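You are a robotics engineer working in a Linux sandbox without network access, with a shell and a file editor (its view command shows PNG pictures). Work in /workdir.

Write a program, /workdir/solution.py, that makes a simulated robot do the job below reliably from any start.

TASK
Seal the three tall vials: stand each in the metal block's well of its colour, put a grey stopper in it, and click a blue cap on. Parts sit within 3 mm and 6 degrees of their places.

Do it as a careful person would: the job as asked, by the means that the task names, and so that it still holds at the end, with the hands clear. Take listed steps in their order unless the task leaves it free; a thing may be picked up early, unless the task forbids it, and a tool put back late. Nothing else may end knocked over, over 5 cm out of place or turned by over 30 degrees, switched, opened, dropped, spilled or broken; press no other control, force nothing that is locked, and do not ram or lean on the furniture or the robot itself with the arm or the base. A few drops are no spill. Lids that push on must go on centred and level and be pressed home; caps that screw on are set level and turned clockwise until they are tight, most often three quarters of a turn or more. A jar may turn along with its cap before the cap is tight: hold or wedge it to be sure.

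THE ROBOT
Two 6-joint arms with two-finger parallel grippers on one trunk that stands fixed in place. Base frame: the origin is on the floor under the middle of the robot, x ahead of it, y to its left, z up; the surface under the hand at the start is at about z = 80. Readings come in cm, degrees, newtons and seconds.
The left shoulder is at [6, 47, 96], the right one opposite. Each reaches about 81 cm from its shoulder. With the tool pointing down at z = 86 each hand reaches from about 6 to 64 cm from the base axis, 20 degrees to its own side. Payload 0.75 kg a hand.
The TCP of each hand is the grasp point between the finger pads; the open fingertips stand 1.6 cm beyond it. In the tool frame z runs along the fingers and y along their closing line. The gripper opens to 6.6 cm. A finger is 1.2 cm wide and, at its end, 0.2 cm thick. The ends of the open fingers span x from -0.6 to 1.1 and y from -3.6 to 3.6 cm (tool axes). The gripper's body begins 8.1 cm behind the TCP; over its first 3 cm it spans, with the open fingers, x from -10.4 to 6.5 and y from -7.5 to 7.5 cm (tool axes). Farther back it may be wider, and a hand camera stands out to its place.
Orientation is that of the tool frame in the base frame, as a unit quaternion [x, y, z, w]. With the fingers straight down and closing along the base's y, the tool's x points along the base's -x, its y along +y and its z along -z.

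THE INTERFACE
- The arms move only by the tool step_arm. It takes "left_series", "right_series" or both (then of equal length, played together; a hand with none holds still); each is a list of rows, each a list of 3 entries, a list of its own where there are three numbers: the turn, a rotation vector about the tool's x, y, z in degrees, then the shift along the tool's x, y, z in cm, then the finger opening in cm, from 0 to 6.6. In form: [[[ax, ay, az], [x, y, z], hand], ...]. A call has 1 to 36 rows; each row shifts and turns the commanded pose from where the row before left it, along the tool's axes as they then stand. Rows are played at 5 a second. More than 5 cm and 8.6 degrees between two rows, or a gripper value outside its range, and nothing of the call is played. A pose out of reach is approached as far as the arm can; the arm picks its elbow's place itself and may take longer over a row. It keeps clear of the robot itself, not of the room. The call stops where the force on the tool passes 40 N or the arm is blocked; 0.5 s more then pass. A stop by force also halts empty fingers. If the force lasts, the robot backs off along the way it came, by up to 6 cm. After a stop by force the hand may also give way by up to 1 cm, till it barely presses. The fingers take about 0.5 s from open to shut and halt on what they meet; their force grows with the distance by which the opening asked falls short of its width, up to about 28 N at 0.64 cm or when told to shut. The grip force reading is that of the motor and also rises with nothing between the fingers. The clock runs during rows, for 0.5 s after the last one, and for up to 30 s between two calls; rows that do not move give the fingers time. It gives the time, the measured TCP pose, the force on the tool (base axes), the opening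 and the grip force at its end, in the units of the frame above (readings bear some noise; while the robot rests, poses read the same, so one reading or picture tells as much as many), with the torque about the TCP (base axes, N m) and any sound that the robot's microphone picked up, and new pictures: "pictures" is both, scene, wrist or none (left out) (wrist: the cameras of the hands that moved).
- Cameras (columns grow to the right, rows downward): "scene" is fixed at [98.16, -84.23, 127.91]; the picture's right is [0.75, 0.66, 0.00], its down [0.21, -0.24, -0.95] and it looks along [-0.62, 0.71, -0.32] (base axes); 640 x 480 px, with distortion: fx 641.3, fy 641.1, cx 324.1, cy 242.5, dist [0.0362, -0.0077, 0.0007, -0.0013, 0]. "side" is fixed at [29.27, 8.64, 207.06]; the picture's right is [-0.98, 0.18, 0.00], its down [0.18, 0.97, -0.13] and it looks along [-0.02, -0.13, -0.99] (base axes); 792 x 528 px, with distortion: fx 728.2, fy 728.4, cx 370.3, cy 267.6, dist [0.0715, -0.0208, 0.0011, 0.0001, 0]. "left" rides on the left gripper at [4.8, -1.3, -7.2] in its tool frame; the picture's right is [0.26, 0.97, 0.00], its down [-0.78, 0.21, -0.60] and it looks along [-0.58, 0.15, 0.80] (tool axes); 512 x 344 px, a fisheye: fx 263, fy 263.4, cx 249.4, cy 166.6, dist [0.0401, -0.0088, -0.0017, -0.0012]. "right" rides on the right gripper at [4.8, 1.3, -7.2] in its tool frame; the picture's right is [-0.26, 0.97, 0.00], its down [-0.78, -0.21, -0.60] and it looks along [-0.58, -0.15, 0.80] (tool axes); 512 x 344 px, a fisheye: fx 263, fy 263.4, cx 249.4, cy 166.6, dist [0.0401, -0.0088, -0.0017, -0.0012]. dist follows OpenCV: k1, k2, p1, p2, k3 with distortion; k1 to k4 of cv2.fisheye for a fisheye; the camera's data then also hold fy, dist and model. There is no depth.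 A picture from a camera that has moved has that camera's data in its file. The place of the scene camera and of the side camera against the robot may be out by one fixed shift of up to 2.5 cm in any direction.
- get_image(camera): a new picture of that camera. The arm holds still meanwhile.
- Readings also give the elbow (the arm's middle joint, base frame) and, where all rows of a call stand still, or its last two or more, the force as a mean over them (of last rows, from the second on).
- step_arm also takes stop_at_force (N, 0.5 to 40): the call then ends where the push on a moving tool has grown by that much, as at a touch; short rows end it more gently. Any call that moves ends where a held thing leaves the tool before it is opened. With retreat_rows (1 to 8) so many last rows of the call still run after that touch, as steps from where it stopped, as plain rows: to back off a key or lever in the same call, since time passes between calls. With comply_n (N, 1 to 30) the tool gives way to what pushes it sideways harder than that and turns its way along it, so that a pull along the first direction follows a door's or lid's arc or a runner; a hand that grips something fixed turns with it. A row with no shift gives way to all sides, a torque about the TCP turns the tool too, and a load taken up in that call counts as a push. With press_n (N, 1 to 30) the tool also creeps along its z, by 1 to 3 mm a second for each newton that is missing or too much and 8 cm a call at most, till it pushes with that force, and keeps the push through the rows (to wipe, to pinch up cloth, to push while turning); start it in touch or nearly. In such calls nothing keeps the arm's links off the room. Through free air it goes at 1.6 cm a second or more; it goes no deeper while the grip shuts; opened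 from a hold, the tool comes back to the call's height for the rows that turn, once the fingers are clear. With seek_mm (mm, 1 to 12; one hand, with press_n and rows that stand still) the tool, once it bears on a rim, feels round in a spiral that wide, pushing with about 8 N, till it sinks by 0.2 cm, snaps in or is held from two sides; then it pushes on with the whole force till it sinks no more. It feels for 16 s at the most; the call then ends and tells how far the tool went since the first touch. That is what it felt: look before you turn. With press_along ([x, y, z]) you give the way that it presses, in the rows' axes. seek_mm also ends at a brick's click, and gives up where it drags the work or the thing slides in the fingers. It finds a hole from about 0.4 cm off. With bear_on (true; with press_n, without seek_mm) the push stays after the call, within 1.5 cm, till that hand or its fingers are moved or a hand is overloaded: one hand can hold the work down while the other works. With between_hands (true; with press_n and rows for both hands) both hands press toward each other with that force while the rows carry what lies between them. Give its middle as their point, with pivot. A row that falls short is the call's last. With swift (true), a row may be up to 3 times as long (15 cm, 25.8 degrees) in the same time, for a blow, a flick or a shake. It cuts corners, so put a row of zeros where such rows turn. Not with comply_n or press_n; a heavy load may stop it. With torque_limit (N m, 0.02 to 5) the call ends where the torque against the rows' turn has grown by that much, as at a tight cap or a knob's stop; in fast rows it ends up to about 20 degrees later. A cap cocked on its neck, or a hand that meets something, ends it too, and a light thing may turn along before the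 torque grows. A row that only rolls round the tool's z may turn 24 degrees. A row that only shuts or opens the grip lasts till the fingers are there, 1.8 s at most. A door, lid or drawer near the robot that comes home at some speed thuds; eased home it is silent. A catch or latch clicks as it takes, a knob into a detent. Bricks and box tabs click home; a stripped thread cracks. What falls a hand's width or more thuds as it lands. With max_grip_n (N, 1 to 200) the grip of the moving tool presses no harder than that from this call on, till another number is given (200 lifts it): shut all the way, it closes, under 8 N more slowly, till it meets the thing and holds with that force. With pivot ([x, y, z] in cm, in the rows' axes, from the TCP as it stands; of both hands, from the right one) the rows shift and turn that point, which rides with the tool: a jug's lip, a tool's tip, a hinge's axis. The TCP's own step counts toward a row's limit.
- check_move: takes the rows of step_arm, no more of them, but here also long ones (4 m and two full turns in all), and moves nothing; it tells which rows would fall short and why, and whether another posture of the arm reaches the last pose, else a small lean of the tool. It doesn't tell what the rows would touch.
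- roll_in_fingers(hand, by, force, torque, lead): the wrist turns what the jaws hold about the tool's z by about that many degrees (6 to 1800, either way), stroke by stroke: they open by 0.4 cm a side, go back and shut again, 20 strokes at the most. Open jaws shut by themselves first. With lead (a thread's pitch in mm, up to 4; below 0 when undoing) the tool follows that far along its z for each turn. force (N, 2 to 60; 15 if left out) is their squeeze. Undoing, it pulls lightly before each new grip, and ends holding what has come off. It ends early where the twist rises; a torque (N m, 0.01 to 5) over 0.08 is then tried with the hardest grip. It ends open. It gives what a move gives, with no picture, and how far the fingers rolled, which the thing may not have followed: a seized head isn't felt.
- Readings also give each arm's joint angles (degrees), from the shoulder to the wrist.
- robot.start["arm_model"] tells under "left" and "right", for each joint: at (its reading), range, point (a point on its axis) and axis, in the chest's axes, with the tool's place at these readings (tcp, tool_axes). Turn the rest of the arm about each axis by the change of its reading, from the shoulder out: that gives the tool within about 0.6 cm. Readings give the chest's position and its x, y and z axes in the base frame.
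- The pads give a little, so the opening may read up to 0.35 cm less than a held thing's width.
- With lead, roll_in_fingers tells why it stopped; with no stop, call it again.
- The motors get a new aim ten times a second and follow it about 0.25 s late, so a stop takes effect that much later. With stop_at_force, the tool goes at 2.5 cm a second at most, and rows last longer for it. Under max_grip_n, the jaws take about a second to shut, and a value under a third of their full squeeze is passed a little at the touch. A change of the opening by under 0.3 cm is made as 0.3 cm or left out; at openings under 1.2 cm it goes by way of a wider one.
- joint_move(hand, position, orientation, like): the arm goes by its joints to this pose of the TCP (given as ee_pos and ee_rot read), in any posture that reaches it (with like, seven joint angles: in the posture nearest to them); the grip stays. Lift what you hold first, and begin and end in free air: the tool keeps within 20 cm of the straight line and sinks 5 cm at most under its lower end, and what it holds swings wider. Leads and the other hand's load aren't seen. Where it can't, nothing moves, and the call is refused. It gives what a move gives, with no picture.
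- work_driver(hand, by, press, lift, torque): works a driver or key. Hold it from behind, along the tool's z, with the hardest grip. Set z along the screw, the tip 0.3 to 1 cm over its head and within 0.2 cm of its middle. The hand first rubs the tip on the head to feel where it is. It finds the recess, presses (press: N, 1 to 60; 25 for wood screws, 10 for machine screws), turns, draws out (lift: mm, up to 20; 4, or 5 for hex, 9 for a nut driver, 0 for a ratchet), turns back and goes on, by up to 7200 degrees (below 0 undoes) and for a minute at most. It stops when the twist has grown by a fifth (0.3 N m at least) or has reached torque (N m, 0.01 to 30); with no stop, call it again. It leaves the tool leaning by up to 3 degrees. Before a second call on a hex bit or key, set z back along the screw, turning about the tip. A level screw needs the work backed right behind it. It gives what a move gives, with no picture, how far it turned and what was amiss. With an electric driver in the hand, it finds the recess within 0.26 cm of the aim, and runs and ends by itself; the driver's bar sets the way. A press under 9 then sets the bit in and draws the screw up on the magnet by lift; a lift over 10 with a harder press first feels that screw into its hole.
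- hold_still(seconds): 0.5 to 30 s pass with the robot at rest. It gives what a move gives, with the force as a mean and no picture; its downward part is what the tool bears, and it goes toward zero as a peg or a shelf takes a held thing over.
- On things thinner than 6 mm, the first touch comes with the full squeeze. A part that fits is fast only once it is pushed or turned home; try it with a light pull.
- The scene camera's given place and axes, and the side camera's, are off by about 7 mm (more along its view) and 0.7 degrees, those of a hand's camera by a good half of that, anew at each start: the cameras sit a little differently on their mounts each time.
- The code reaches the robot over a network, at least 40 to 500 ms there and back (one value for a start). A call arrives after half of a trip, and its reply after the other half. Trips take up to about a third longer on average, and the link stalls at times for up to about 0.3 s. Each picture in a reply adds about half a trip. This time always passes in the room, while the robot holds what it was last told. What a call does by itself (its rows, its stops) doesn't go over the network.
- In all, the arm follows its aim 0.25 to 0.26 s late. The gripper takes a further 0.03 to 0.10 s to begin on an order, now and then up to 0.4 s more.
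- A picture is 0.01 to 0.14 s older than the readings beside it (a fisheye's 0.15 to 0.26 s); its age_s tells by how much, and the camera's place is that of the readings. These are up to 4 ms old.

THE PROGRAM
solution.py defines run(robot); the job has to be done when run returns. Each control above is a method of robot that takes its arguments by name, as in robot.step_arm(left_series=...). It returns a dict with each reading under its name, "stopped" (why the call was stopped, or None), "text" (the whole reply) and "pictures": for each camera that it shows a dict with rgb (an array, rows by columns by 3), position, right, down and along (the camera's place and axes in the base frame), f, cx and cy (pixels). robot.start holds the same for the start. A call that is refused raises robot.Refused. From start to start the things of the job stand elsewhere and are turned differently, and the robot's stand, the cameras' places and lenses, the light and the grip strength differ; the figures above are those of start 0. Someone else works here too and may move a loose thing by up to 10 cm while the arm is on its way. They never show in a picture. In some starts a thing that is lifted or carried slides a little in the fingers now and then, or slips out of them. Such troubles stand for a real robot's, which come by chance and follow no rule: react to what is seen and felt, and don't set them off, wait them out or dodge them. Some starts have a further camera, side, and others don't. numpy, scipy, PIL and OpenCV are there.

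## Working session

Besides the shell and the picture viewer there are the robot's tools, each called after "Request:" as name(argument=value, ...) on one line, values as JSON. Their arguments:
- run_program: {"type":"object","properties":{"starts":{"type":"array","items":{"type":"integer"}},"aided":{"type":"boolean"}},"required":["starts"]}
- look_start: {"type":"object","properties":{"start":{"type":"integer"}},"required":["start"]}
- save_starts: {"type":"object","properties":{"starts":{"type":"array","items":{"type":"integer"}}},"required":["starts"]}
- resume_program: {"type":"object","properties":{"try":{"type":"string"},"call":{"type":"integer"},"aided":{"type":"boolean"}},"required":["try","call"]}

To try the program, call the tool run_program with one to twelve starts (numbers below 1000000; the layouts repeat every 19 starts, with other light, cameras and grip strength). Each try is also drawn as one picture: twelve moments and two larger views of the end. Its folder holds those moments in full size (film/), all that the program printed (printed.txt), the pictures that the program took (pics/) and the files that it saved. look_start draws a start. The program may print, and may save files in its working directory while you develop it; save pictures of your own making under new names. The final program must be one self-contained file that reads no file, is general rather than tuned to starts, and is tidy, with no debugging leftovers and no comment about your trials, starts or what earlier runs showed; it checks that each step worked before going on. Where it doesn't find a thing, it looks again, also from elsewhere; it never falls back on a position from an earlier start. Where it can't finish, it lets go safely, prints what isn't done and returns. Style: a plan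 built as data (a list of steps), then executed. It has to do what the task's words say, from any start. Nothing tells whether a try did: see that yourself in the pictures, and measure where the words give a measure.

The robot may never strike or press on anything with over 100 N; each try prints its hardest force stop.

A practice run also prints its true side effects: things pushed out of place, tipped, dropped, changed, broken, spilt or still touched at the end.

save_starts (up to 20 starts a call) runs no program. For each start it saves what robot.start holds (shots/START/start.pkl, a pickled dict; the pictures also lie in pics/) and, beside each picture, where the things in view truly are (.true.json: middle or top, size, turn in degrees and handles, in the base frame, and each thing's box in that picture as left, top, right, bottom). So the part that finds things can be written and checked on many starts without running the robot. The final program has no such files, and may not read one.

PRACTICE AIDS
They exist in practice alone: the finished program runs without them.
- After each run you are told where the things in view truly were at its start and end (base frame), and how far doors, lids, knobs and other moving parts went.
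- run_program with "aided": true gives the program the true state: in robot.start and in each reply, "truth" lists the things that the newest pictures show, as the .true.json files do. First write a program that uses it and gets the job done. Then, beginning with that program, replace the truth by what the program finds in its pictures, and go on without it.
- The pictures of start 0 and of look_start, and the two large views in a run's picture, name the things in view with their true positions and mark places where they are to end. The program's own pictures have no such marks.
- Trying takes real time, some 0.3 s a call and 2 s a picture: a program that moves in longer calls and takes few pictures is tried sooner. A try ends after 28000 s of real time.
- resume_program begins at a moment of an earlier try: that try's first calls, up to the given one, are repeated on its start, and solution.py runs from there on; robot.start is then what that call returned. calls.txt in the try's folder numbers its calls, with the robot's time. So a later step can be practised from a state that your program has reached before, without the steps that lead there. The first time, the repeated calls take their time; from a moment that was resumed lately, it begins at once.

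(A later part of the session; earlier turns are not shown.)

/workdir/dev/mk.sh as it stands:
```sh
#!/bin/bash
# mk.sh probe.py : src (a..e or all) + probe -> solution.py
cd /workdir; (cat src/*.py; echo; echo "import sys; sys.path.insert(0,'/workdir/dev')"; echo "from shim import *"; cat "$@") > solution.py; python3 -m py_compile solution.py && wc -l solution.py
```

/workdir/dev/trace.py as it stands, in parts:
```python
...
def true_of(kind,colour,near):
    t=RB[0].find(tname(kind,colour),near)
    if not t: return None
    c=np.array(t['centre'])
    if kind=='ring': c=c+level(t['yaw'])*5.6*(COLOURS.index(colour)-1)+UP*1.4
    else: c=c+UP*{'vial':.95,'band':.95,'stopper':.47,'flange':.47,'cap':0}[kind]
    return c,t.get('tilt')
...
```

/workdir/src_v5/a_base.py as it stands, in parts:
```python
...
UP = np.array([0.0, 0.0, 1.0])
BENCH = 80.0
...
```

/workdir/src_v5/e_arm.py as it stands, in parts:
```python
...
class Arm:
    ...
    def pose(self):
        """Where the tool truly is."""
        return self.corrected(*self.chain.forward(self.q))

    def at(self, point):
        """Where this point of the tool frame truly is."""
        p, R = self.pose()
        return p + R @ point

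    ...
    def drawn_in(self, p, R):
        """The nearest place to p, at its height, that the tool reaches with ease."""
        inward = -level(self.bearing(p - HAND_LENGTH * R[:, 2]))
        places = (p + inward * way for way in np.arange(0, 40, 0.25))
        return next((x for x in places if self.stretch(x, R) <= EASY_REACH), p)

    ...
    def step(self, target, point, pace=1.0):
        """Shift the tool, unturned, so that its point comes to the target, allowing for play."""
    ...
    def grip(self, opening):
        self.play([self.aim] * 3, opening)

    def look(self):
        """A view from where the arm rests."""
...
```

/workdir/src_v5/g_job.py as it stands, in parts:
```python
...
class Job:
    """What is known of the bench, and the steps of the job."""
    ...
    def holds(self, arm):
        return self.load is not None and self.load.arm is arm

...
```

Request:
run_program(starts=[63,64,65,66,67,68,69,70])

```text
start 63: the program ran to its end; ended at 558 s after 389 calls; force stops 0; side effects: none; picture: runs/029_start63/film.png
truly, at the start (base frame, cm): sealing block middle [40.5, 18.3, 81.4], turned -84.0 degrees; wood headspace vial middle [22.4, 27.6, 83.7], turned -64.0 degrees; rubber stopper middle [28.2, 21.2, 80.7], turned -170.0 degrees; cork headspace vial middle [38.6, 39.3, 83.7], turned 7.0 degrees; rubber stopper middle [28.6, -5.0, 80.7], turned 132.0 degrees; resin headspace vial middle [38.4, 31.5, 83.7], turned -32.0 degrees; rubber stopper middle [28.5, 4.1, 80.7], turned 105.0 degrees; snap cap middle [41.5, 5.6, 80.7], turned -40.0 degrees; snap cap middle [42.5, -6.5, 80.7], turned 5.0 degrees; snap cap middle [25.0, 8.8, 80.7], turned 70.0 degrees; stopper holder middle [35.0, -3.0, 80.4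], turned -90.0 degrees; vial holder middle [31.5, 35.0, 80.8], turned -90.0 degrees; bench cloth middle [55.8, -10.2, 80.1], its own corners [[45.5, -0.2, 80.1], [45.6, -19.9, 80.1], [65.4, -19.9, 80.1], [65.3, -0.2, 80.1]], 100% lying open; bowl of water middle [55.0, 40.0, 82.5], turned -90.0 degrees; sponge middle [69.7, -18.3, 81.6]; marker pen middle [73.5, 30.0, 80.9], turned -78.0 degrees
truly, at the end (base frame, cm): sealing block middle [40.5, 18.3, 81.4], turned -84.0 degrees; wood headspace vial middle [39.9, 23.7, 84.6], turned -73.0 degrees; rubber stopper middle [40.5, 18.3, 88.2], turned -140.0 degrees; cork headspace vial middle [40.5, 18.3, 84.6], turned -31.0 degrees; rubber stopper middle [39.9, 23.7, 88.2], turned 140.0 degrees; resin headspace vial middle [41.2, 12.8, 84.6], turned -49.0 degrees; rubber stopper middle [41.2, 12.8, 88.2], turned 103.0 degrees; snap cap middle [41.2, 12.8, 88.5], turned -72.0 degrees; snap cap middle [39.9, 23.7, 88.5], turned 17.0 degrees; snap cap middle [40.5, 18.3, 88.5], turned 85.0 degrees; vial holder middle [31.5, 35.0, 80.8], turned -90.0 degrees; bowl of water middle [55.0, 40.0, 82.5], turned -90.0 degrees
truly, parts that move: balance power key slides from 0 (shut) to 2 (open) mm: -0 at the start, -0 to -0 on the way, -0 at the end; tare key slides from 0 (shut) to 2 (open) mm: -0 at the start, -0 to -0 on the way, -0 at the end

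start 64: the program ran to its end; ended at 648 s after 397 calls; force stops 0; side effects: none; picture: runs/029_start64/film.png
truly, at the start (base frame, cm): sealing block middle [42.6, 5.1, 81.4], turned -93.0 degrees; wood headspace vial middle [29.8, 9.4, 83.7], turned -26.0 degrees; rubber stopper middle [26.2, 17.3, 80.7], turned 169.0 degrees; cork headspace vial middle [34.8, 9.9, 83.7], turned 107.0 degrees; rubber stopper middle [23.6, -3.8, 80.7], turned -10.0 degrees; resin headspace vial middle [40.5, 18.4, 83.7], turned 35.0 degrees; rubber stopper middle [35.9, 4.3, 80.7], turned -13.0 degrees; snap cap middle [40.8, -22.6, 80.7], turned -128.0 degrees; snap cap middle [43.1, -13.7, 80.7], turned 18.0 degrees; snap cap middle [29.8, 2.0, 80.7], turned 43.0 degrees; stopper holder middle [35.0, -13.0, 80.4], turned -90.0 degrees; vial holder middle [31.5, 25.0, 80.8], turned -90.0 degrees; bench cloth middle [55.8, -20.2, 80.1], its own corners [[45.5, -10.2, 80.1], [45.6, -29.9, 80.1], [65.4, -29.9, 80.1], [65.3, -10.1, 80.1]], 100% lying open; bowl of water middle [55.0, 30.0, 82.5], turned -90.0 degrees
truly, at the end (base frame, cm): sealing block middle [42.6, 5.1, 81.4], turned -93.0 degrees; wood headspace vial middle [43.0, 10.6, 84.6], turned -34.0 degrees; rubber stopper middle [42.6, 5.1, 88.2], turned 115.0 degrees; cork headspace vial middle [42.6, 5.1, 84.6], turned 60.0 degrees; rubber stopper middle [43.0, 10.6, 88.2], turned -4.0 degrees; resin headspace vial middle [42.3, -0.3, 84.6], turned 26.0 degrees; rubber stopper middle [42.3, -0.4, 88.2], turned -60.0 degrees; snap cap middle [42.3, -0.3, 88.5], turned -82.0 degrees; snap cap middle [42.6, 5.1, 88.5], turned 54.0 degrees; snap cap middle [43.0, 10.6, 88.5], turned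 51.0 degrees; vial holder middle [31.5, 25.0, 80.8], turned -90.0 degrees
truly, parts that move: balance power key slides from 0 (shut) to 2 (open) mm: -0 at the start, -0 to -0 on the way, -0 at the end; tare key slides from 0 (shut) to 2 (open) mm: -0 at the start, -0 to -0 on the way, -0 at the end

start 65: the program ran to its end; ended at 606 s after 407 calls; force stops 0; side effects: none; picture: runs/029_start65/film.png
truly, at the start (base frame, cm): sealing block middle [42.3, 11.4, 81.4], turned 105.0 degrees; wood headspace vial middle [29.6, 7.6, 83.7], turned -14.0 degrees; rubber stopper middle [24.0, -6.9, 80.7], turned 83.0 degrees; cork headspace vial middle [25.5, 19.0, 83.7], turned 159.0 degrees; rubber stopper middle [41.8, 26.1, 80.7], turned 62.0 degrees; resin headspace vial middle [39.2, 35.6, 83.7], turned 51.0 degrees; rubber stopper middle [40.8, -1.0, 80.7], turned 161.0 degrees; snap cap middle [25.3, 14.0, 80.7], turned 150.0 degrees; snap cap middle [34.2, 8.5, 80.7], turned -92.0 degrees; snap cap middle [27.1, -2.5, 80.7], turned -161.0 degrees; stopper holder middle [35.0, -8.0, 80.4], turned -90.0 degrees; bench cloth middle [55.8, -15.2, 80.1], its own corners [[45.5, -5.2, 80.1], [45.6, -24.9, 80.1], [65.4, -24.9, 80.1], [65.3, -5.2, 80.1]], 100% lying open; vial holder middle [31.5, 30.0, 80.8], turned -90.0 degrees; sponge middle [69.7, -23.3, 81.6]
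truly, at the end (base frame, cm): sealing block middle [42.3, 11.4, 81.4], turned 105.0 degrees; wood headspace vial middle [43.7, 6.1, 84.6], turned 4.0 degrees; rubber stopper middle [40.8, 16.8, 88.2], turned 135.0 degrees; cork headspace vial middle [42.3, 11.4, 84.6], turned 171.0 degrees; rubber stopper middle [42.3, 11.4, 88.2], turned 69.0 degrees; resin headspace vial middle [40.8, 16.8, 84.6], turned 31.0 degrees; rubber stopper middle [43.8, 6.1, 88.2], turned -167.0 degrees; snap cap middle [42.3, 11.4, 88.5], turned 165.0 degrees; snap cap middle [43.7, 6.1, 88.5], turned -116.0 degrees; snap cap middle [40.8, 16.8, 88.5], turned -146.0 degrees; vial holder middle [31.5, 30.0, 80.8], turned -90.0 degrees
truly, parts that move: balance power key slides from 0 (shut) to 2 (open) mm: -0 at the start, -0 to -0 on the way, -0 at the end; tare key slides from 0 (shut) to 2 (open) mm: -0 at the start, -0 to -0 on the way, -0 at the end; third drawer slides from 0 (shut) to 445 (open) mm: 0 at the start, 0 to 0 on the way, 0 at the end

start 66: the program ran to its end; ended at 699 s after 417 calls; force stops 0; side effects: none; picture: runs/029_start66/film.png
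truly, at the start (base frame, cm): sealing block middle [37.0, 5.9, 81.4], turned -91.0 degrees; wood headspace vial middle [39.2, 24.3, 83.7], turned 44.0 degrees; rubber stopper middle [28.8, -8.3, 80.7], turned -144.0 degrees; cork headspace vial middle [48.0, 19.2, 83.7], turned -121.0 degrees; rubber stopper middle [47.3, -21.9, 80.7], turned -34.0 degrees; resin headspace vial middle [48.3, 27.8, 83.7], turned 32.0 degrees; rubber stopper middle [48.5, -16.8, 80.7], turned -161.0 degrees; snap cap middle [29.7, 1.1, 80.7], turned 12.0 degrees; snap cap middle [29.9, -16.2, 80.7], turned -142.0 degrees; snap cap middle [44.6, 0.7, 80.7], turned -77.0 degrees; vial holder middle [35.3, 25.0, 80.8], turned -102.0 degrees; stopper holder middle [40.0, -13.0, 80.4], turned -90.0 degrees; bench cloth middle [60.8, -20.2, 80.1], its own corners [[50.5, -10.2, 80.1], [50.6, -29.9, 80.1], [70.4, -29.9, 80.1], [70.3, -10.1, 80.1]], 100% lying open
truly, at the end (base frame, cm): sealing block middle [37.0, 5.9, 81.4], turned -91.0 degrees; wood headspace vial middle [37.1, 11.4, 84.6], turned 21.0 degrees; rubber stopper middle [37.1, 11.4, 88.2], turned -126.0 degrees; cork headspace vial middle [37.0, 6.0, 84.6], turned -150.0 degrees; rubber stopper middle [37.0, 6.0, 88.2], turned -6.0 degrees; resin headspace vial middle [36.9, 0.4, 84.6], turned -10.0 degrees; rubber stopper middle [36.9, 0.4, 88.2], turned -151.0 degrees; snap cap middle [37.0, 6.0, 88.5], turned -39.0 degrees; snap cap middle [36.9, 0.4, 88.5], turned -138.0 degrees; snap cap middle [37.1, 11.4, 88.5], turned -6.0 degrees; vial holder middle [35.0, 25.2, 80.8], turned -101.0 degrees
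truly, parts that move: balance power key slides from 0 (shut) to 2 (open) mm: -0 at the start, -0 to -0 on the way, -0 at the end; tare key slides from 0 (shut) to 2 (open) mm: -0 at the start, -0 to -0 on the way, -0 at the end

start 67: the program ran to its end; ended at 640 s after 440 calls; force stops 0; side effects: none; picture: runs/029_start67/film.png
truly, at the start (base frame, cm): sealing block middle [40.7, 12.9, 81.4], turned -15.0 degrees; wood headspace vial middle [35.2, 31.0, 83.7], turned 11.0 degrees; rubber stopper middle [53.0, 20.6, 80.7], turned -98.0 degrees; cork headspace vial middle [48.7, 33.3, 83.7], turned -98.0 degrees; rubber stopper middle [52.9, -6.2, 80.7], turned 132.0 degrees; resin headspace vial middle [48.0, 40.2, 83.7], turned 99.0 degrees; rubber stopper middle [37.7, -1.6, 80.7], turned -89.0 degrees; snap cap middle [35.8, -7.0, 80.7], turned 127.0 degrees; snap cap middle [53.7, 13.0, 80.7], turned -76.0 degrees; snap cap middle [50.7, 3.3, 80.7], turned 110.0 degrees; stopper holder middle [45.0, -8.0, 80.4], turned -90.0 degrees; vial holder middle [41.5, 30.0, 80.8], turned -90.0 degrees
truly, at the end (base frame, cm): sealing block middle [40.7, 12.9, 81.4], turned -15.0 degrees; wood headspace vial middle [35.4, 14.2, 84.6], turned -5.0 degrees; rubber stopper middle [46.0, 11.4, 88.2], turned -110.0 degrees; cork headspace vial middle [40.7, 12.9, 84.6], turned -123.0 degrees; rubber stopper middle [40.7, 12.9, 88.2], turned 178.0 degrees; resin headspace vial middle [46.0, 11.5, 84.6], turned 31.0 degrees; rubber stopper middle [35.4, 14.2, 88.2], turned -164.0 degrees; snap cap middle [46.0, 11.5, 88.5], turned 160.0 degrees; snap cap middle [40.7, 12.9, 88.5], turned -17.0 degrees; snap cap middle [35.4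, 14.2, 88.5], turned 116.0 degrees; vial holder middle [41.5, 30.0, 80.8], turned -90.0 degrees
truly, parts that move: balance power key slides from 0 (shut) to 2 (open) mm: -0 at the start, -0 to -0 on the way, -0 at the end; tare key slides from 0 (shut) to 2 (open) mm: -0 at the start, -0 to -0 on the way, -0 at the end
the stopper is no longer there

start 68: the program ran to its end; ended at 548 s after 394 calls; force stops 0; side effects: none; picture: runs/029_start68/film.png
truly, at the start (base frame, cm): sealing block middle [46.2, 16.4, 81.4], turned 99.0 degrees; wood headspace vial middle [26.0, 28.5, 83.7], turned -86.0 degrees; rubber stopper middle [33.4, 8.2, 80.7], turned -93.0 degrees; cork headspace vial middle [33.7, -3.6, 83.7], turned -168.0 degrees; rubber stopper middle [34.3, 15.5, 80.7], turned -8.0 degrees; resin headspace vial middle [43.7, 35.3, 83.7], turned 175.0 degrees; rubber stopper middle [33.7, -14.4, 80.7], turned 55.0 degrees; snap cap middle [41.4, 3.6, 80.7], turned 121.0 degrees; snap cap middle [28.2, -4.0, 80.7], turned -39.0 degrees; snap cap middle [46.4, -7.2, 80.7], turned -154.0 degrees; stopper holder middle [40.0, -8.0, 80.4], turned -90.0 degrees; vial holder middle [36.5, 30.0, 80.8], turned -90.0 degrees; bench cloth middle [60.8, -15.2, 80.1], its own corners [[50.5, -5.2, 80.1], [50.6, -24.9, 80.1], [70.4, -24.9, 80.1], [70.3, -5.1, 80.1]], 100% lying open; bowl of water middle [60.0, 35.0, 82.5], turned -90.0 degrees
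truly, at the end (base frame, cm): sealing block middle [46.2, 16.4, 81.4], turned 99.0 degrees; wood headspace vial middle [47.0, 11.0, 84.6], turned -85.0 degrees; rubber stopper middle [46.2, 16.4, 88.2], turned -84.0 degrees; cork headspace vial middle [46.2, 16.4, 84.6], turned -154.0 degrees; rubber stopper middle [47.0, 11.0, 88.2], turned -14.0 degrees; resin headspace vial middle [45.4, 21.8, 84.6], turned 142.0 degrees; rubber stopper middle [45.4, 21.8, 88.2], turned 88.0 degrees; snap cap middle [46.2, 16.4, 88.5], turned -176.0 degrees; snap cap middle [47.0, 11.0, 88.5], turned -25.0 degrees; snap cap middle [45.4, 21.8, 88.5], turned -145.0 degrees; vial holder middle [36.5, 30.0, 80.8], turned -90.0 degrees
truly, parts that move: balance power key slides from 0 (shut) to 2 (open) mm: -0 at the start, -0 to -0 on the way, -0 at the end; tare key slides from 0 (shut) to 2 (open) mm: -0 at the start, -0 to -0 on the way, -0 at the end; third drawer slides from 0 (shut) to 445 (open) mm: 0 at the start, 0 to 0 on the way, 0 at the end

start 69: the program ran to its end; ended at 696 s after 412 calls; force stops 0; side effects: none; picture: runs/029_start69/film.png
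truly, at the start (base frame, cm): sealing block middle [48.6, 1.7, 81.4], turned 76.0 degrees; wood headspace vial middle [32.9, -6.2, 83.7], turned 55.0 degrees; rubber stopper middle [27.3, -4.4, 80.7], turned -171.0 degrees; cork headspace vial middle [33.1, -0.2, 83.7], turned -167.0 degrees; rubber stopper middle [33.5, -20.9, 80.7], turned 112.0 degrees; resin headspace vial middle [42.9, 15.4, 83.7], turned 115.0 degrees; rubber stopper middle [28.1, -12.5, 80.7], turned -3.0 degrees; snap cap middle [38.6, 1.6, 80.7], turned 51.0 degrees; snap cap middle [35.7, 6.7, 80.7], turned 158.0 degrees; snap cap middle [47.6, -25.6, 80.7], turned 135.0 degrees; stopper holder middle [40.0, -18.0, 80.4], turned -90.0 degrees; vial holder middle [36.5, 20.0, 80.8], turned -90.0 degrees; bench cloth middle [60.8, -25.2, 80.1], its own corners [[50.5, -15.2, 80.1], [50.6, -34.9, 80.1], [70.4, -34.9, 80.1], [70.3, -15.1, 80.1]], 100% lying open; bowl of water middle [60.0, 25.0, 82.5], turned -90.0 degrees
truly, at the end (base frame, cm): sealing block middle [48.6, 1.7, 81.4], turned 76.0 degrees; wood headspace vial middle [47.3, -3.7, 84.6], turned 44.0 degrees; rubber stopper middle [49.8, 7.0, 88.2], turned -155.0 degrees; cork headspace vial middle [48.5, 1.7, 84.6], turned -151.0 degrees; rubber stopper middle [47.3, -3.7, 88.2], turned 115.0 degrees; resin headspace vial middle [49.8, 7.0, 84.6], turned 87.0 degrees; rubber stopper middle [48.5, 1.7, 88.2], turned -12.0 degrees; snap cap middle [48.5, 1.7, 88.5], turned 19.0 degrees; snap cap middle [49.8, 7.0, 88.5], turned 161.0 degrees; snap cap middle [47.3, -3.7, 88.5], turned 154.0 degrees; vial holder middle [36.5, 20.0, 80.8], turned -90.0 degrees
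truly, parts that move: balance power key slides from 0 (shut) to 2 (open) mm: -0 at the start, -0 to -0 on the way, -0 at the end; tare key slides from 0 (shut) to 2 (open) mm: -0 at the start, -0 to -0 on the way, -0 at the end

start 70: the program ran to its end; ended at 660 s after 405 calls; force stops 0; side effects: none; picture: runs/029_start70/film.png
truly, at the start (base frame, cm): sealing block middle [42.7, -1.3, 81.4], turned -86.0 degrees; wood headspace vial middle [29.4, -1.0, 83.7], turned 57.0 degrees; rubber stopper middle [25.1, 0.1, 80.7], turned 112.0 degrees; cork headspace vial middle [24.6, 19.9, 83.7], turned -120.0 degrees; rubber stopper middle [31.2, -19.8, 80.7], turned -115.0 degrees; resin headspace vial middle [27.7, 6.4, 83.7], turned 119.0 degrees; rubber stopper middle [35.3, -1.4, 80.7], turned -122.0 degrees; snap cap middle [40.7, 15.2, 80.7], turned -69.0 degrees; snap cap middle [41.6, -21.3, 80.7], turned -56.0 degrees; snap cap middle [25.5, -24.3, 80.7], turned 129.0 degrees; bench cloth middle [55.8, -25.2, 80.1], its own corners [[45.5, -15.2, 80.1], [45.6, -34.9, 80.1], [65.4, -34.9, 80.1], [65.3, -15.2, 80.1]], 100% lying open; stopper holder middle [35.0, -18.0, 80.4], turned -90.0 degrees; vial holder middle [31.5, 20.0, 80.8], turned -90.0 degrees; sponge middle [69.7, -33.3, 81.6]; bowl of water middle [55.0, 25.0, 82.5], turned -90.0 degrees; stirring rod middle [77.5, -8.0, 80.3], turned -88.0 degrees
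truly, at the end (base frame, cm): sealing block middle [42.7, -1.3, 81.4], turned -86.0 degrees; wood headspace vial middle [42.3, 4.3, 84.6], turned 83.0 degrees; rubber stopper middle [42.3, 4.3, 88.2], turned 143.0 degrees; cork headspace vial middle [42.6, -1.3, 84.6], turned -118.0 degrees; rubber stopper middle [43.0, -6.8, 88.2], turned -56.0 degrees; resin headspace vial middle [43.0, -6.8, 84.6], turned 105.0 degrees; rubber stopper middle [42.6, -1.3, 88.2], turned -86.0 degrees; snap cap middle [42.3, 4.3, 88.5], turned -75.0 degrees; snap cap middle [42.6, -1.3, 88.5], turned -19.0 degrees; snap cap middle [43.0, -6.8, 88.5], turned 136.0 degrees; vial holder middle [31.5, 20.0, 80.8], turned -90.0 degrees; stopper holder middle [35.0, -18.0, 80.4], turned -90.0 degrees
truly, parts that move: right glass door slides from 0 (shut) to 150 (open) mm: 0 at the start, 0 to 0 on the way, 0 at the end; tare key slides from 0 (shut) to 2 (open) mm: -0 at the start, -0 to -0 on the way, -0 at the end; balance power key slides from 0 (shut) to 2 (open) mm: -0 at the start, -0 to -0 on the way, -0 at the end
```

View /workdir/runs/029_start67/film.png

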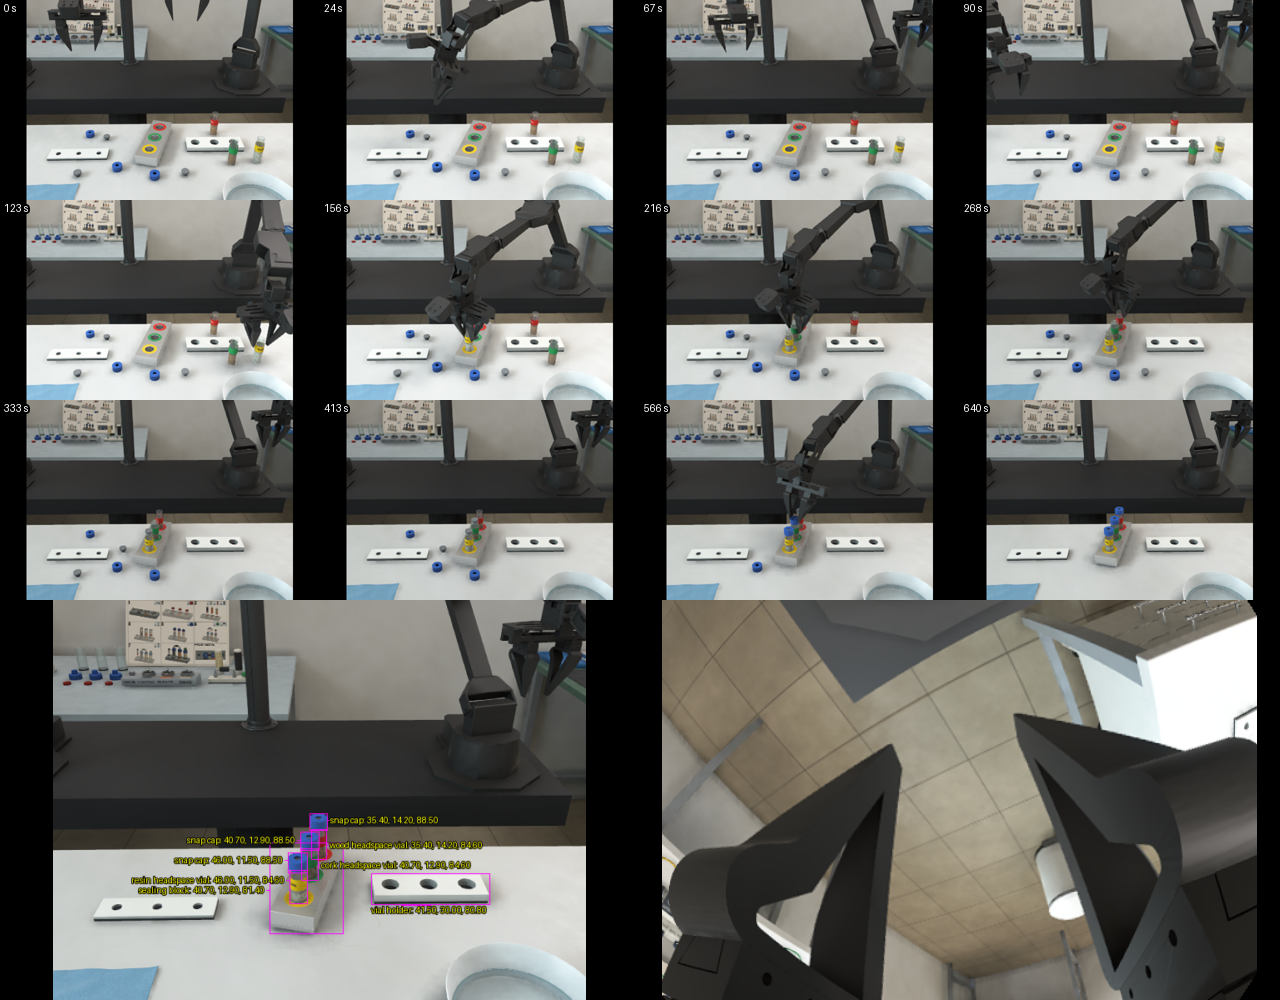

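```bash
cd /workdir && cat dev/topple.py; cat dev/sum.py
```

```text
# practice only: lays stoppers on their sides before the job
G=np.random.default_rng(int.from_bytes(__import__('os').urandom(4),'little'))
_fetch=Job.fetch; DONE=set()
def fetch(j,kind,colour):
    if kind=='stopper' and colour not in DONE:
        DONE.add(colour)
        ms=[m for m in j.loose(kind,colour) if not m.late and m.rays]
        for _ in range(60 if ms else 0):
            m=ms[G.integers(len(ms))]; arm=j.arms[G.integers(2)]; before,after=[(35,-20),(-20,35)][G.integers(2)]
            take=j.stance_at_bench(arm,before,kind,m.at,m); spot=m.at+level(G.uniform(0,360))*G.uniform(3,8); az=level(G.uniform(0,360))
            if not take or spot[0]<j.area[:,0,0].min() or not j.amid(spot,2) or min(s.distance(spot) for s in j.solids(m))<2.5: continue
            leave=j.stance_at_bench(arm,after,kind,spot,m,axis=az)
            if not leave or leave.cost>4 or take.cost>4: continue
            j.take(m,take); load=j.load
            arm.sweep(leave.hover,leave.R); arm.step(spot+UP*1.5,load.point,pace=1.5); arm.lower(spot-UP*.05,load.point); j.let_go(); j.rise(arm)
            j.survey.marks.append(Mark(kind,'grey',m.at,belief=4)); log('FAKE topple',spot)
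            others=[x for x in j.loose(kind,colour) if x is not j.survey.marks[-1]]
            break
    return _fetch(j,kind,colour)
Job.fetch=fetch
import sys,glob,re,numpy as np
for d in sorted(sum([glob.glob(f'/workdir/runs/{int(a):03d}_*') for a in sys.argv[1:]],[])):
    T=open(d+'/log.txt').read().split('\n'); out=[]; first=None; n=0
    for l in T:
        m=re.match(r'#(\d+)',l)
        if m:
            n=m.group(1); rest=l.split(' t ')[-1].split(' ',1)[1].strip()
            if rest and rest!='snap': out.append(f'#{n} {rest[:110]}')
        if 'TROUBLE' in l or 'Traceback' in l: out.append(f'#{n} '+l[12:])
        if l.startswith('FAKE'): out.append(l[:18])
        if l.startswith('== take'): first=None
        if l.startswith('== set_down'): out.append('handover')
        if l.startswith('  load'):
            x=np.array(l.split('[')[1].split(']')[0].split(),float)
            if first is not None and np.linalg.norm(x-first)>.16: out.append(f'#{n} slide {l.split()[1]} {(x-first).round(2)}')
            first=x
    print(d.split('/')[-1],'snaps',sum(l.startswith('  pressed') and 'snap' in l for l in T),'|',' | '.join(out)[:1500])
```

```bash
cd /workdir
cat > dev/drop.py <<'E'
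# practice only: lets a part fall out of the fingers
G=np.random.default_rng(int.from_bytes(__import__('os').urandom(4),'little'))
_rise=Job.rise; LEFT={'stopper':1,'cap':1}
def rise(j,arm):
    l=j.load
    if j.holds(arm) and LEFT.get(l.kind) and G.random()<.6 and arm.at(l.point)[2]<BENCH+2:
        LEFT[l.kind]-=1; h=G.uniform(1,9); p,R=arm.pose()
        arm.step(arm.drawn_in(p+UP*h,R),np.zeros(3))
        arm.grip(l.width+.6); arm.grip(0.0); log('FAKE drop',l.kind,round(h,1))
        arm.look(); log('  dropped',l.origin,true_of(l.kind,l.colour,l.origin))
    return _rise(j,arm)
Job.rise=rise
E
dev/mk.sh dev/trace.py dev/drop.py
```

```text
1719 solution.py
```

Request:
run_program(starts=[0,2,3,4,5,7], aided=true)

```text
start 0: the program ran to its end; ended at 686 s after 471 calls; force stops 0; side effects: none; picture: runs/030_start0/film.png
truly, at the start (base frame, cm): sealing block middle [43.5, -4.6, 81.4], turned -79.0 degrees; wood headspace vial middle [26.7, -12.8, 83.7], turned 30.0 degrees; rubber stopper middle [43.3, -27.0, 80.7], turned 95.0 degrees; cork headspace vial middle [23.8, 13.7, 83.7], turned 160.0 degrees; rubber stopper middle [32.6, -0.9, 80.7], turned 77.0 degrees; resin headspace vial middle [26.2, 7.8, 83.7], turned 40.0 degrees; rubber stopper middle [42.4, 13.3, 80.7], turned 31.0 degrees; snap cap middle [32.6, 6.5, 80.7], turned 54.0 degrees; snap cap middle [23.3, -24.5, 80.7], turned -64.0 degrees; snap cap middle [24.9, -2.3, 80.7], turned 113.0 degrees; vial holder middle [31.5, 20.0, 80.8], turned -90.0 degrees; stopper holder middle [35.0, -18.0, 80.4], turned -90.0 degrees; bowl of water middle [55.0, 25.0, 82.5], turned -90.0 degrees; top drawer middle [49.8, -3.0, 64.1], slid to 0.0 (shut 0.0, open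 44.5); bench cloth middle [55.8, -25.2, 80.1], its own corners [[45.5, -15.2, 80.1], [45.6, -34.9, 80.1], [65.4, -34.9, 80.1], [65.3, -15.1, 80.1]], 100% lying open
truly, at the end (base frame, cm): sealing block middle [43.5, -4.6, 81.4], turned -79.0 degrees; wood headspace vial middle [42.5, 0.8, 84.6], turned 21.0 degrees; rubber stopper middle [43.5, -4.5, 88.2], turned 135.0 degrees; cork headspace vial middle [43.5, -4.5, 84.6], turned 116.0 degrees; rubber stopper middle [44.5, -10.0, 88.2], turned 80.0 degrees; resin headspace vial middle [44.5, -10.0, 84.6], turned 33.0 degrees; rubber stopper middle [42.5, 0.8, 88.2], turned 24.0 degrees; snap cap middle [44.5, -10.0, 88.5], turned 52.0 degrees; snap cap middle [43.5, -4.5, 88.5], turned -47.0 degrees; snap cap middle [42.5, 0.8, 88.5], turned 131.0 degrees; vial holder middle [31.5, 20.0, 80.8], turned -90.0 degrees; stopper holder middle [35.0, -18.0, 80.4], turned -90.0 degrees
truly, parts that move: top drawer slides from 0 (shut) to 445 (open) mm: 0 at the start, 0 to 0 on the way, 0 at the end; balance power key slides from 0 (shut) to 2 (open) mm: -0 at the start, -0 to -0 on the way, -0 at the end; tare key slides from 0 (shut) to 2 (open) mm: -0 at the start, -0 to -0 on the way, -0 at the end; second drawer slides from 0 (shut) to 445 (open) mm: 0 at the start, 0 to 0 on the way, 0 at the end
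the stopper has slipped out of the fingers
the cap has slipped out of the fingers

start 2: the program ran to its end; ended at 698 s after 482 calls; force stops 0; side effects: none; picture: runs/030_start2/film.png
truly, at the start (base frame, cm): sealing block middle [46.0, 19.2, 81.4], turned -97.0 degrees; wood headspace vial middle [30.2, 45.0, 83.7], turned 65.0 degrees; rubber stopper middle [47.1, -3.6, 80.7], turned 128.0 degrees; cork headspace vial middle [37.5, 18.4, 83.7], turned -61.0 degrees; rubber stopper middle [29.2, -5.5, 80.7], turned 99.0 degrees; resin headspace vial middle [43.9, 46.2, 83.7], turned -18.0 degrees; rubber stopper middle [33.4, -5.3, 80.7], turned 4.0 degrees; snap cap middle [29.3, 3.4, 80.7], turned -32.0 degrees; snap cap middle [36.7, 10.6, 80.7], turned 13.0 degrees; snap cap middle [27.6, 23.1, 80.7], turned 23.0 degrees; stopper holder middle [40.0, -3.0, 80.4], turned -90.0 degrees; bench cloth middle [60.8, -10.2, 80.1], its own corners [[50.5, -0.2, 80.1], [50.6, -19.9, 80.1], [70.4, -19.9, 80.1], [70.3, -0.2, 80.1]], 100% lying open; vial holder middle [36.5, 35.0, 80.8], turned -90.0 degrees
truly, at the end (base frame, cm): sealing block middle [46.0, 19.2, 81.4], turned -97.0 degrees; wood headspace vial middle [46.7, 24.7, 84.6], turned 0.0 degrees; rubber stopper middle [46.7, 24.7, 88.2], turned 129.0 degrees; cork headspace vial middle [46.0, 19.1, 84.6], turned -87.0 degrees; rubber stopper middle [46.0, 19.2, 88.2], turned 72.0 degrees; resin headspace vial middle [45.3, 13.7, 84.6], turned -57.0 degrees; rubber stopper middle [45.3, 13.7, 88.2], turned -4.0 degrees; snap cap middle [46.7, 24.7, 88.5], turned -40.0 degrees; snap cap middle [46.0, 19.1, 88.5], turned -43.0 degrees; snap cap middle [45.3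, 13.7, 88.5], turned 12.0 degrees; vial holder middle [36.5, 35.0, 80.8], turned -90.0 degrees
truly, parts that move: top drawer slides from 0 (shut) to 445 (open) mm: 0 at the start, 0 to 0 on the way, 0 at the end; balance power key slides from 0 (shut) to 2 (open) mm: -0 at the start, -0 to -0 on the way, -0 at the end; tare key slides from 0 (shut) to 2 (open) mm: -0 at the start, -0 to -0 on the way, -0 at the end; second drawer slides from 0 (shut) to 445 (open) mm: 0 at the start, 0 to 0 on the way, 0 at the end
the stopper is no longer there
the stopper has slipped out of the fingers
the cap has slipped out of the fingers

start 3: the program ran to its end; ended at 913 s after 509 calls; force stops 0; side effects: none; picture: runs/030_start3/film.png
truly, at the start (base frame, cm): sealing block middle [54.0, -8.3, 81.4], turned -102.0 degrees; wood headspace vial middle [32.3, -9.9, 83.7], turned 107.0 degrees; rubber stopper middle [51.8, -26.5, 80.7], turned -29.0 degrees; cork headspace vial middle [34.5, -2.7, 83.7], turned 127.0 degrees; rubber stopper middle [32.3, -30.9, 80.7], turned 86.0 degrees; resin headspace vial middle [51.5, 14.1, 83.7], turned 149.0 degrees; rubber stopper middle [50.2, -31.0, 80.7], turned -92.0 degrees; snap cap middle [42.9, -8.2, 80.7], turned 102.0 degrees; snap cap middle [43.1, -1.0, 80.7], turned -1.0 degrees; snap cap middle [37.7, -17.0, 80.7], turned -132.0 degrees; vial holder middle [41.5, 15.0, 80.8], turned -90.0 degrees; stopper holder middle [45.0, -23.0, 80.4], turned -90.0 degrees; bench cloth middle [65.8, -30.2, 80.1], its own corners [[55.5, -20.2, 80.1], [55.6, -39.9, 80.1], [75.4, -39.9, 80.1], [75.3, -20.2, 80.1]], 100% lying open
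truly, at the end (base frame, cm): sealing block middle [54.0, -8.3, 81.4], turned -102.0 degrees; wood headspace vial middle [55.0, -2.9, 84.6], turned 91.0 degrees; rubber stopper middle [55.0, -2.9, 88.2], turned -7.0 degrees; cork headspace vial middle [53.9, -8.3, 84.6], turned 110.0 degrees; rubber stopper middle [53.9, -8.2, 88.2], turned 134.0 degrees; resin headspace vial middle [52.8, -13.7, 84.6], turned 106.0 degrees; rubber stopper middle [52.8, -13.7, 88.2], turned -55.0 degrees; snap cap middle [52.8, -13.7, 88.5], turned 111.0 degrees; snap cap middle [55.0, -2.9, 88.5], turned 0.0 degrees; snap cap middle [53.9, -8.3, 88.5], turned -116.0 degrees; stopper holder middle [45.0, -23.0, 80.4], turned -90.0 degrees
truly, parts that move: balance power key slides from 0 (shut) to 2 (open) mm: -0 at the start, -0 to -0 on the way, -0 at the end; tare key slides from 0 (shut) to 2 (open) mm: -0 at the start, -0 to -0 on the way, -0 at the end
the stopper has slipped out of the fingers
the cap has slipped out of the fingers

start 4: the program ran to its end; ended at 833 s after 565 calls; force stops 0; side effects: none; picture: runs/030_start4/film.png
truly, at the start (base frame, cm): sealing block middle [51.7, -8.8, 81.4], turned 4.0 degrees; wood headspace vial middle [39.0, 3.5, 83.7], turned -18.0 degrees; rubber stopper middle [36.4, -24.4, 80.7], turned 165.0 degrees; cork headspace vial middle [49.5, 21.3, 83.7], turned 131.0 degrees; rubber stopper middle [38.3, -12.1, 80.7], turned -17.0 degrees; resin headspace vial middle [50.8, 8.0, 83.7], turned -157.0 degrees; rubber stopper middle [38.6, -16.2, 80.7], turned 137.0 degrees; snap cap middle [38.4, -2.0, 80.7], turned -48.0 degrees; snap cap middle [46.6, 0.2, 80.7], turned -169.0 degrees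; snap cap middle [33.1, -1.7, 80.7], turned 70.0 degrees; vial holder middle [41.5, 15.0, 80.8], turned -90.0 degrees; stopper holder middle [45.0, -23.0, 80.4], turned -90.0 degrees; bowl of water middle [65.0, 20.0, 82.5], turned -90.0 degrees; bench cloth middle [65.8, -30.2, 80.1], its own corners [[55.5, -20.2, 80.1], [55.6, -39.9, 80.1], [75.4, -39.9, 80.1], [75.3, -20.2, 80.1]], 100% lying open
truly, at the end (base frame, cm): sealing block middle [51.7, -8.8, 81.4], turned 4.0 degrees; wood headspace vial middle [46.2, -9.2, 84.6], turned -35.0 degrees; rubber stopper middle [57.2, -8.4, 88.2], turned -174.0 degrees; cork headspace vial middle [51.6, -8.8, 84.6], turned 131.0 degrees; rubber stopper middle [46.2, -9.2, 88.2], turned 78.0 degrees; resin headspace vial middle [57.3, -8.4, 84.6], turned 150.0 degrees; rubber stopper middle [51.6, -8.8, 88.2], turned 125.0 degrees; snap cap middle [51.6, -8.8, 88.5], turned -34.0 degrees; snap cap middle [57.3, -8.4, 88.5], turned -140.0 degrees; snap cap middle [46.2, -9.2, 88.5], turned 44.0 degrees; stopper holder middle [45.0, -23.0, 80.4], turned -90.0 degrees
truly, parts that move: balance power key slides from 0 (shut) to 2 (open) mm: -0 at the start, -0 to -0 on the way, -0 at the end; tare key slides from 0 (shut) to 2 (open) mm: -0 at the start, -0 to -0 on the way, -0 at the end; second drawer slides from 0 (shut) to 445 (open) mm: 0 at the start, 0 to 0 on the way, 0 at the end
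the stopper is no longer there
the stopper has slipped out of the fingers
the cap has slipped out of the fingers

start 5: the program ran to its end; ended at 979 s after 594 calls; force stops 0; side effects: none; picture: runs/030_start5/film.png
truly, at the start (base frame, cm): sealing block middle [45.8, -3.2, 81.4], turned -105.0 degrees; wood headspace vial middle [44.4, 10.6, 83.7], turned 10.0 degrees; rubber stopper middle [33.4, -2.5, 80.7], turned -87.0 degrees; cork headspace vial middle [31.9, 2.4, 83.7], turned 21.0 degrees; rubber stopper middle [30.7, -11.5, 80.7], turned 146.0 degrees; resin headspace vial middle [38.0, 28.1, 83.7], turned -125.0 degrees; rubber stopper middle [43.8, -22.3, 80.7], turned -10.0 degrees; snap cap middle [29.5, -29.2, 80.7], turned -37.0 degrees; snap cap middle [36.9, 2.5, 80.7], turned -109.0 degrees; snap cap middle [48.7, -17.9, 80.7], turned 167.0 degrees; vial holder middle [36.5, 15.0, 80.8], turned -90.0 degrees; stopper holder middle [40.0, -23.0, 80.4], turned -90.0 degrees; bench cloth middle [60.8, -30.2, 80.1], its own corners [[50.5, -20.2, 80.1], [50.6, -39.9, 80.1], [70.4, -39.9, 80.1], [70.3, -20.1, 80.1]], 100% lying open; bowl of water middle [60.0, 20.0, 82.5], turned -90.0 degrees; sponge middle [74.8, -38.3, 81.6]
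truly, at the end (base frame, cm): sealing block middle [45.8, -3.2, 81.4], turned -105.0 degrees; wood headspace vial middle [47.3, 2.0, 84.6], turned 4.0 degrees; rubber stopper middle [47.3, 2.0, 88.2], turned -103.0 degrees; cork headspace vial middle [45.8, -3.3, 84.6], turned 17.0 degrees; rubber stopper middle [44.3, -8.5, 88.2], turned 168.0 degrees; resin headspace vial middle [44.3, -8.5, 84.6], turned -177.0 degrees; rubber stopper middle [45.8, -3.3, 88.2], turned 59.0 degrees; snap cap middle [45.8, -3.3, 88.5], turned -7.0 degrees; snap cap middle [44.3, -8.5, 88.5], turned -128.0 degrees; snap cap middle [47.3, 2.0, 88.5], turned -177.0 degrees; stopper holder middle [40.0, -23.0, 80.4], turned -90.0 degrees
truly, parts that move: balance power key slides from 0 (shut) to 2 (open) mm: -0 at the start, -0 to -0 on the way, -0 at the end; tare key slides from 0 (shut) to 2 (open) mm: -0 at the start, -0 to -0 on the way, -0 at the end
the stopper is no longer there
the stopper has slipped out of the fingers
the stopper is no longer there
the cap has slipped out of the fingers

start 7: the program ran to its end; ended at 850 s after 501 calls; force stops 0; side effects: none; picture: runs/030_start7/film.png
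truly, at the start (base frame, cm): sealing block middle [42.6, 5.1, 81.4], turned -93.0 degrees; wood headspace vial middle [29.8, 9.4, 83.7], turned -26.0 degrees; rubber stopper middle [26.2, 17.3, 80.7], turned 169.0 degrees; cork headspace vial middle [34.8, 9.9, 83.7], turned 107.0 degrees; rubber stopper middle [23.6, -3.8, 80.7], turned -10.0 degrees; resin headspace vial middle [40.5, 18.4, 83.7], turned 35.0 degrees; rubber stopper middle [35.9, 4.3, 80.7], turned -13.0 degrees; snap cap middle [40.8, -22.6, 80.7], turned -128.0 degrees; snap cap middle [43.1, -13.7, 80.7], turned 18.0 degrees; snap cap middle [29.8, 2.0, 80.7], turned 43.0 degrees; stopper holder middle [35.0, -13.0, 80.4], turned -90.0 degrees; vial holder middle [31.5, 25.0, 80.8], turned -90.0 degrees; bench cloth middle [55.8, -20.2, 80.1], its own corners [[45.5, -10.2, 80.1], [45.6, -29.9, 80.1], [65.4, -29.9, 80.1], [65.3, -10.1, 80.1]], 100% lying open; bowl of water middle [55.0, 30.0, 82.5], turned -90.0 degrees
truly, at the end (base frame, cm): sealing block middle [42.6, 5.1, 81.4], turned -93.0 degrees; wood headspace vial middle [43.0, 10.6, 84.6], turned -33.0 degrees; rubber stopper middle [42.3, -0.4, 88.2], turned 107.0 degrees; cork headspace vial middle [42.5, 5.1, 84.6], turned 62.0 degrees; rubber stopper middle [42.5, 5.1, 88.2], turned -2.0 degrees; resin headspace vial middle [42.3, -0.3, 84.6], turned 26.0 degrees; rubber stopper middle [43.0, 10.6, 88.2], turned -36.0 degrees; snap cap middle [43.0, 10.6, 88.5], turned -50.0 degrees; snap cap middle [42.3, -0.3, 88.5], turned 29.0 degrees; snap cap middle [42.5, 5.1, 88.5], turned 37.0 degrees; vial holder middle [31.5, 25.0, 80.8], turned -90.0 degrees
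truly, parts that move: balance power key slides from 0 (shut) to 2 (open) mm: -0 at the start, -0 to -0 on the way, -0 at the end; tare key slides from 0 (shut) to 2 (open) mm: -0 at the start, -0 to -0 on the way, -0 at the end
the stopper has slipped out of the fingers
the cap has slipped out of the fingers
```

```bash
cd /workdir && grep -h -A3 "FAKE drop" runs/030_*/log.txt | grep -v "^#" | grep -v "^--" | cut -c1-150 | grep -E "FAKE|dropped"; grep -h "lie_of" runs/030_*/log.txt | cut -c1-160; sed -i "s/LEFT={'stopper':1,'cap':1}/LEFT={'vial':1}/; s/<BENCH+2:/<BENCH+6:/" dev/drop.py; dev/mk.sh dev/trace.py dev/drop.py
```

```text
FAKE drop stopper 2.7
  dropped [32.58 -1.06 81.3 ] (array([32.6 , -1.  , 81.17]), 0)
FAKE drop cap 3.4
  dropped [32.76  6.39 80.75] (array([32.7,  6.5, 80.7]), 0)
FAKE drop stopper 3.6
  dropped [47.34 -3.43 81.25] (array([47.2 , -3.5 , 81.17]), 0)
FAKE drop cap 2.7
  dropped [29.6   3.49 80.7 ] (array([30.7,  4.6, 80.7]), 0)
FAKE drop stopper 6.2
  dropped [ 50.78 -31.27  81.3 ] (array([ 50.3 , -31.1 ,  81.17]), 0)
FAKE drop cap 4.7
  dropped [43.7  -8.54 80.75] (array([42.9, -8.4, 80.7]), 0)
FAKE drop stopper 5.4
  dropped [ 37.86 -16.3   81.3 ] (array([ 38.4 , -16.2 ,  81.17]), 0)
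FAKE drop cap 4.1
  dropped [32.52 -1.73 80.71] (array([33.3, -1.4, 80.7]), 0)
FAKE drop stopper 3.9
  dropped [ 28.62 -16.52  81.08] (array([ 28.4 , -15.9 ,  81.27]), 66)
FAKE drop cap 4.1
  dropped [37.52  2.39 80.67] (array([36.8,  2.5, 80.7]), 0)
FAKE drop stopper 4.8
  dropped [35.89  4.71 81.25] (array([35.9 ,  4.1 , 81.17]), 0)
FAKE drop cap 3.4
  dropped [ 41.2  -22.2   80.72] (array([ 39.5, -23.5,  80.7]), 0)
== lie_of [32.77 -1.12 81.17] [0. 0. 1.] (array([32.6 , -1.  , 81.17]), 0)
== lie_of [32.85 -9.64 81.17] [0. 0. 1.] (array([32.5 , -9.7 , 81.17]), 0)
== lie_of [47.49 -3.42 81.17] [0. 0. 1.] (array([47.2 , -3.5 , 81.17]), 0)
== lie_of [ 51.09 -31.5   81.17] [0. 0. 1.] (array([ 50.3 , -31.1 ,  81.17]), 0)
== lie_of [ 37.79 -16.17  81.17] [0. 0. 1.] (array([ 38.4 , -16.2 ,  81.17]), 0)
== lie_of [30.51 -8.72 81.17] [-0.79  0.46  0.41] (array([31.5 , -8.9 , 81.27]), 66)
== lie_of [ 34.08 -16.02  81.17] [0. 0. 1.] (array([ 34.7 , -15.7 ,  81.17]), 0)
== lie_of [ 28.89 -16.51  81.17] [-0.46 -0.79  0.41] (array([ 28.5 , -16.  ,  81.27]), 66)
== lie_of [38.25  6.23 81.17] [0. 0. 1.] (array([47.3 ,  2.  , 88.67]), 0)
== lie_of [ 28.59 -16.31  81.17] [-0.46 -0.79  0.41] (array([ 28.4 , -15.9 ,  81.27]), 66)
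== lie_of [ 32.05 -10.04  81.17] [0. 0. 1.] (array([31.6 , -9.7 , 81.17]), 0)
== lie_of [36.01  4.44 81.17] [0. 0. 1.] (array([35.9 ,  4.1 , 81.17]), 0)
1719 solution.py
```

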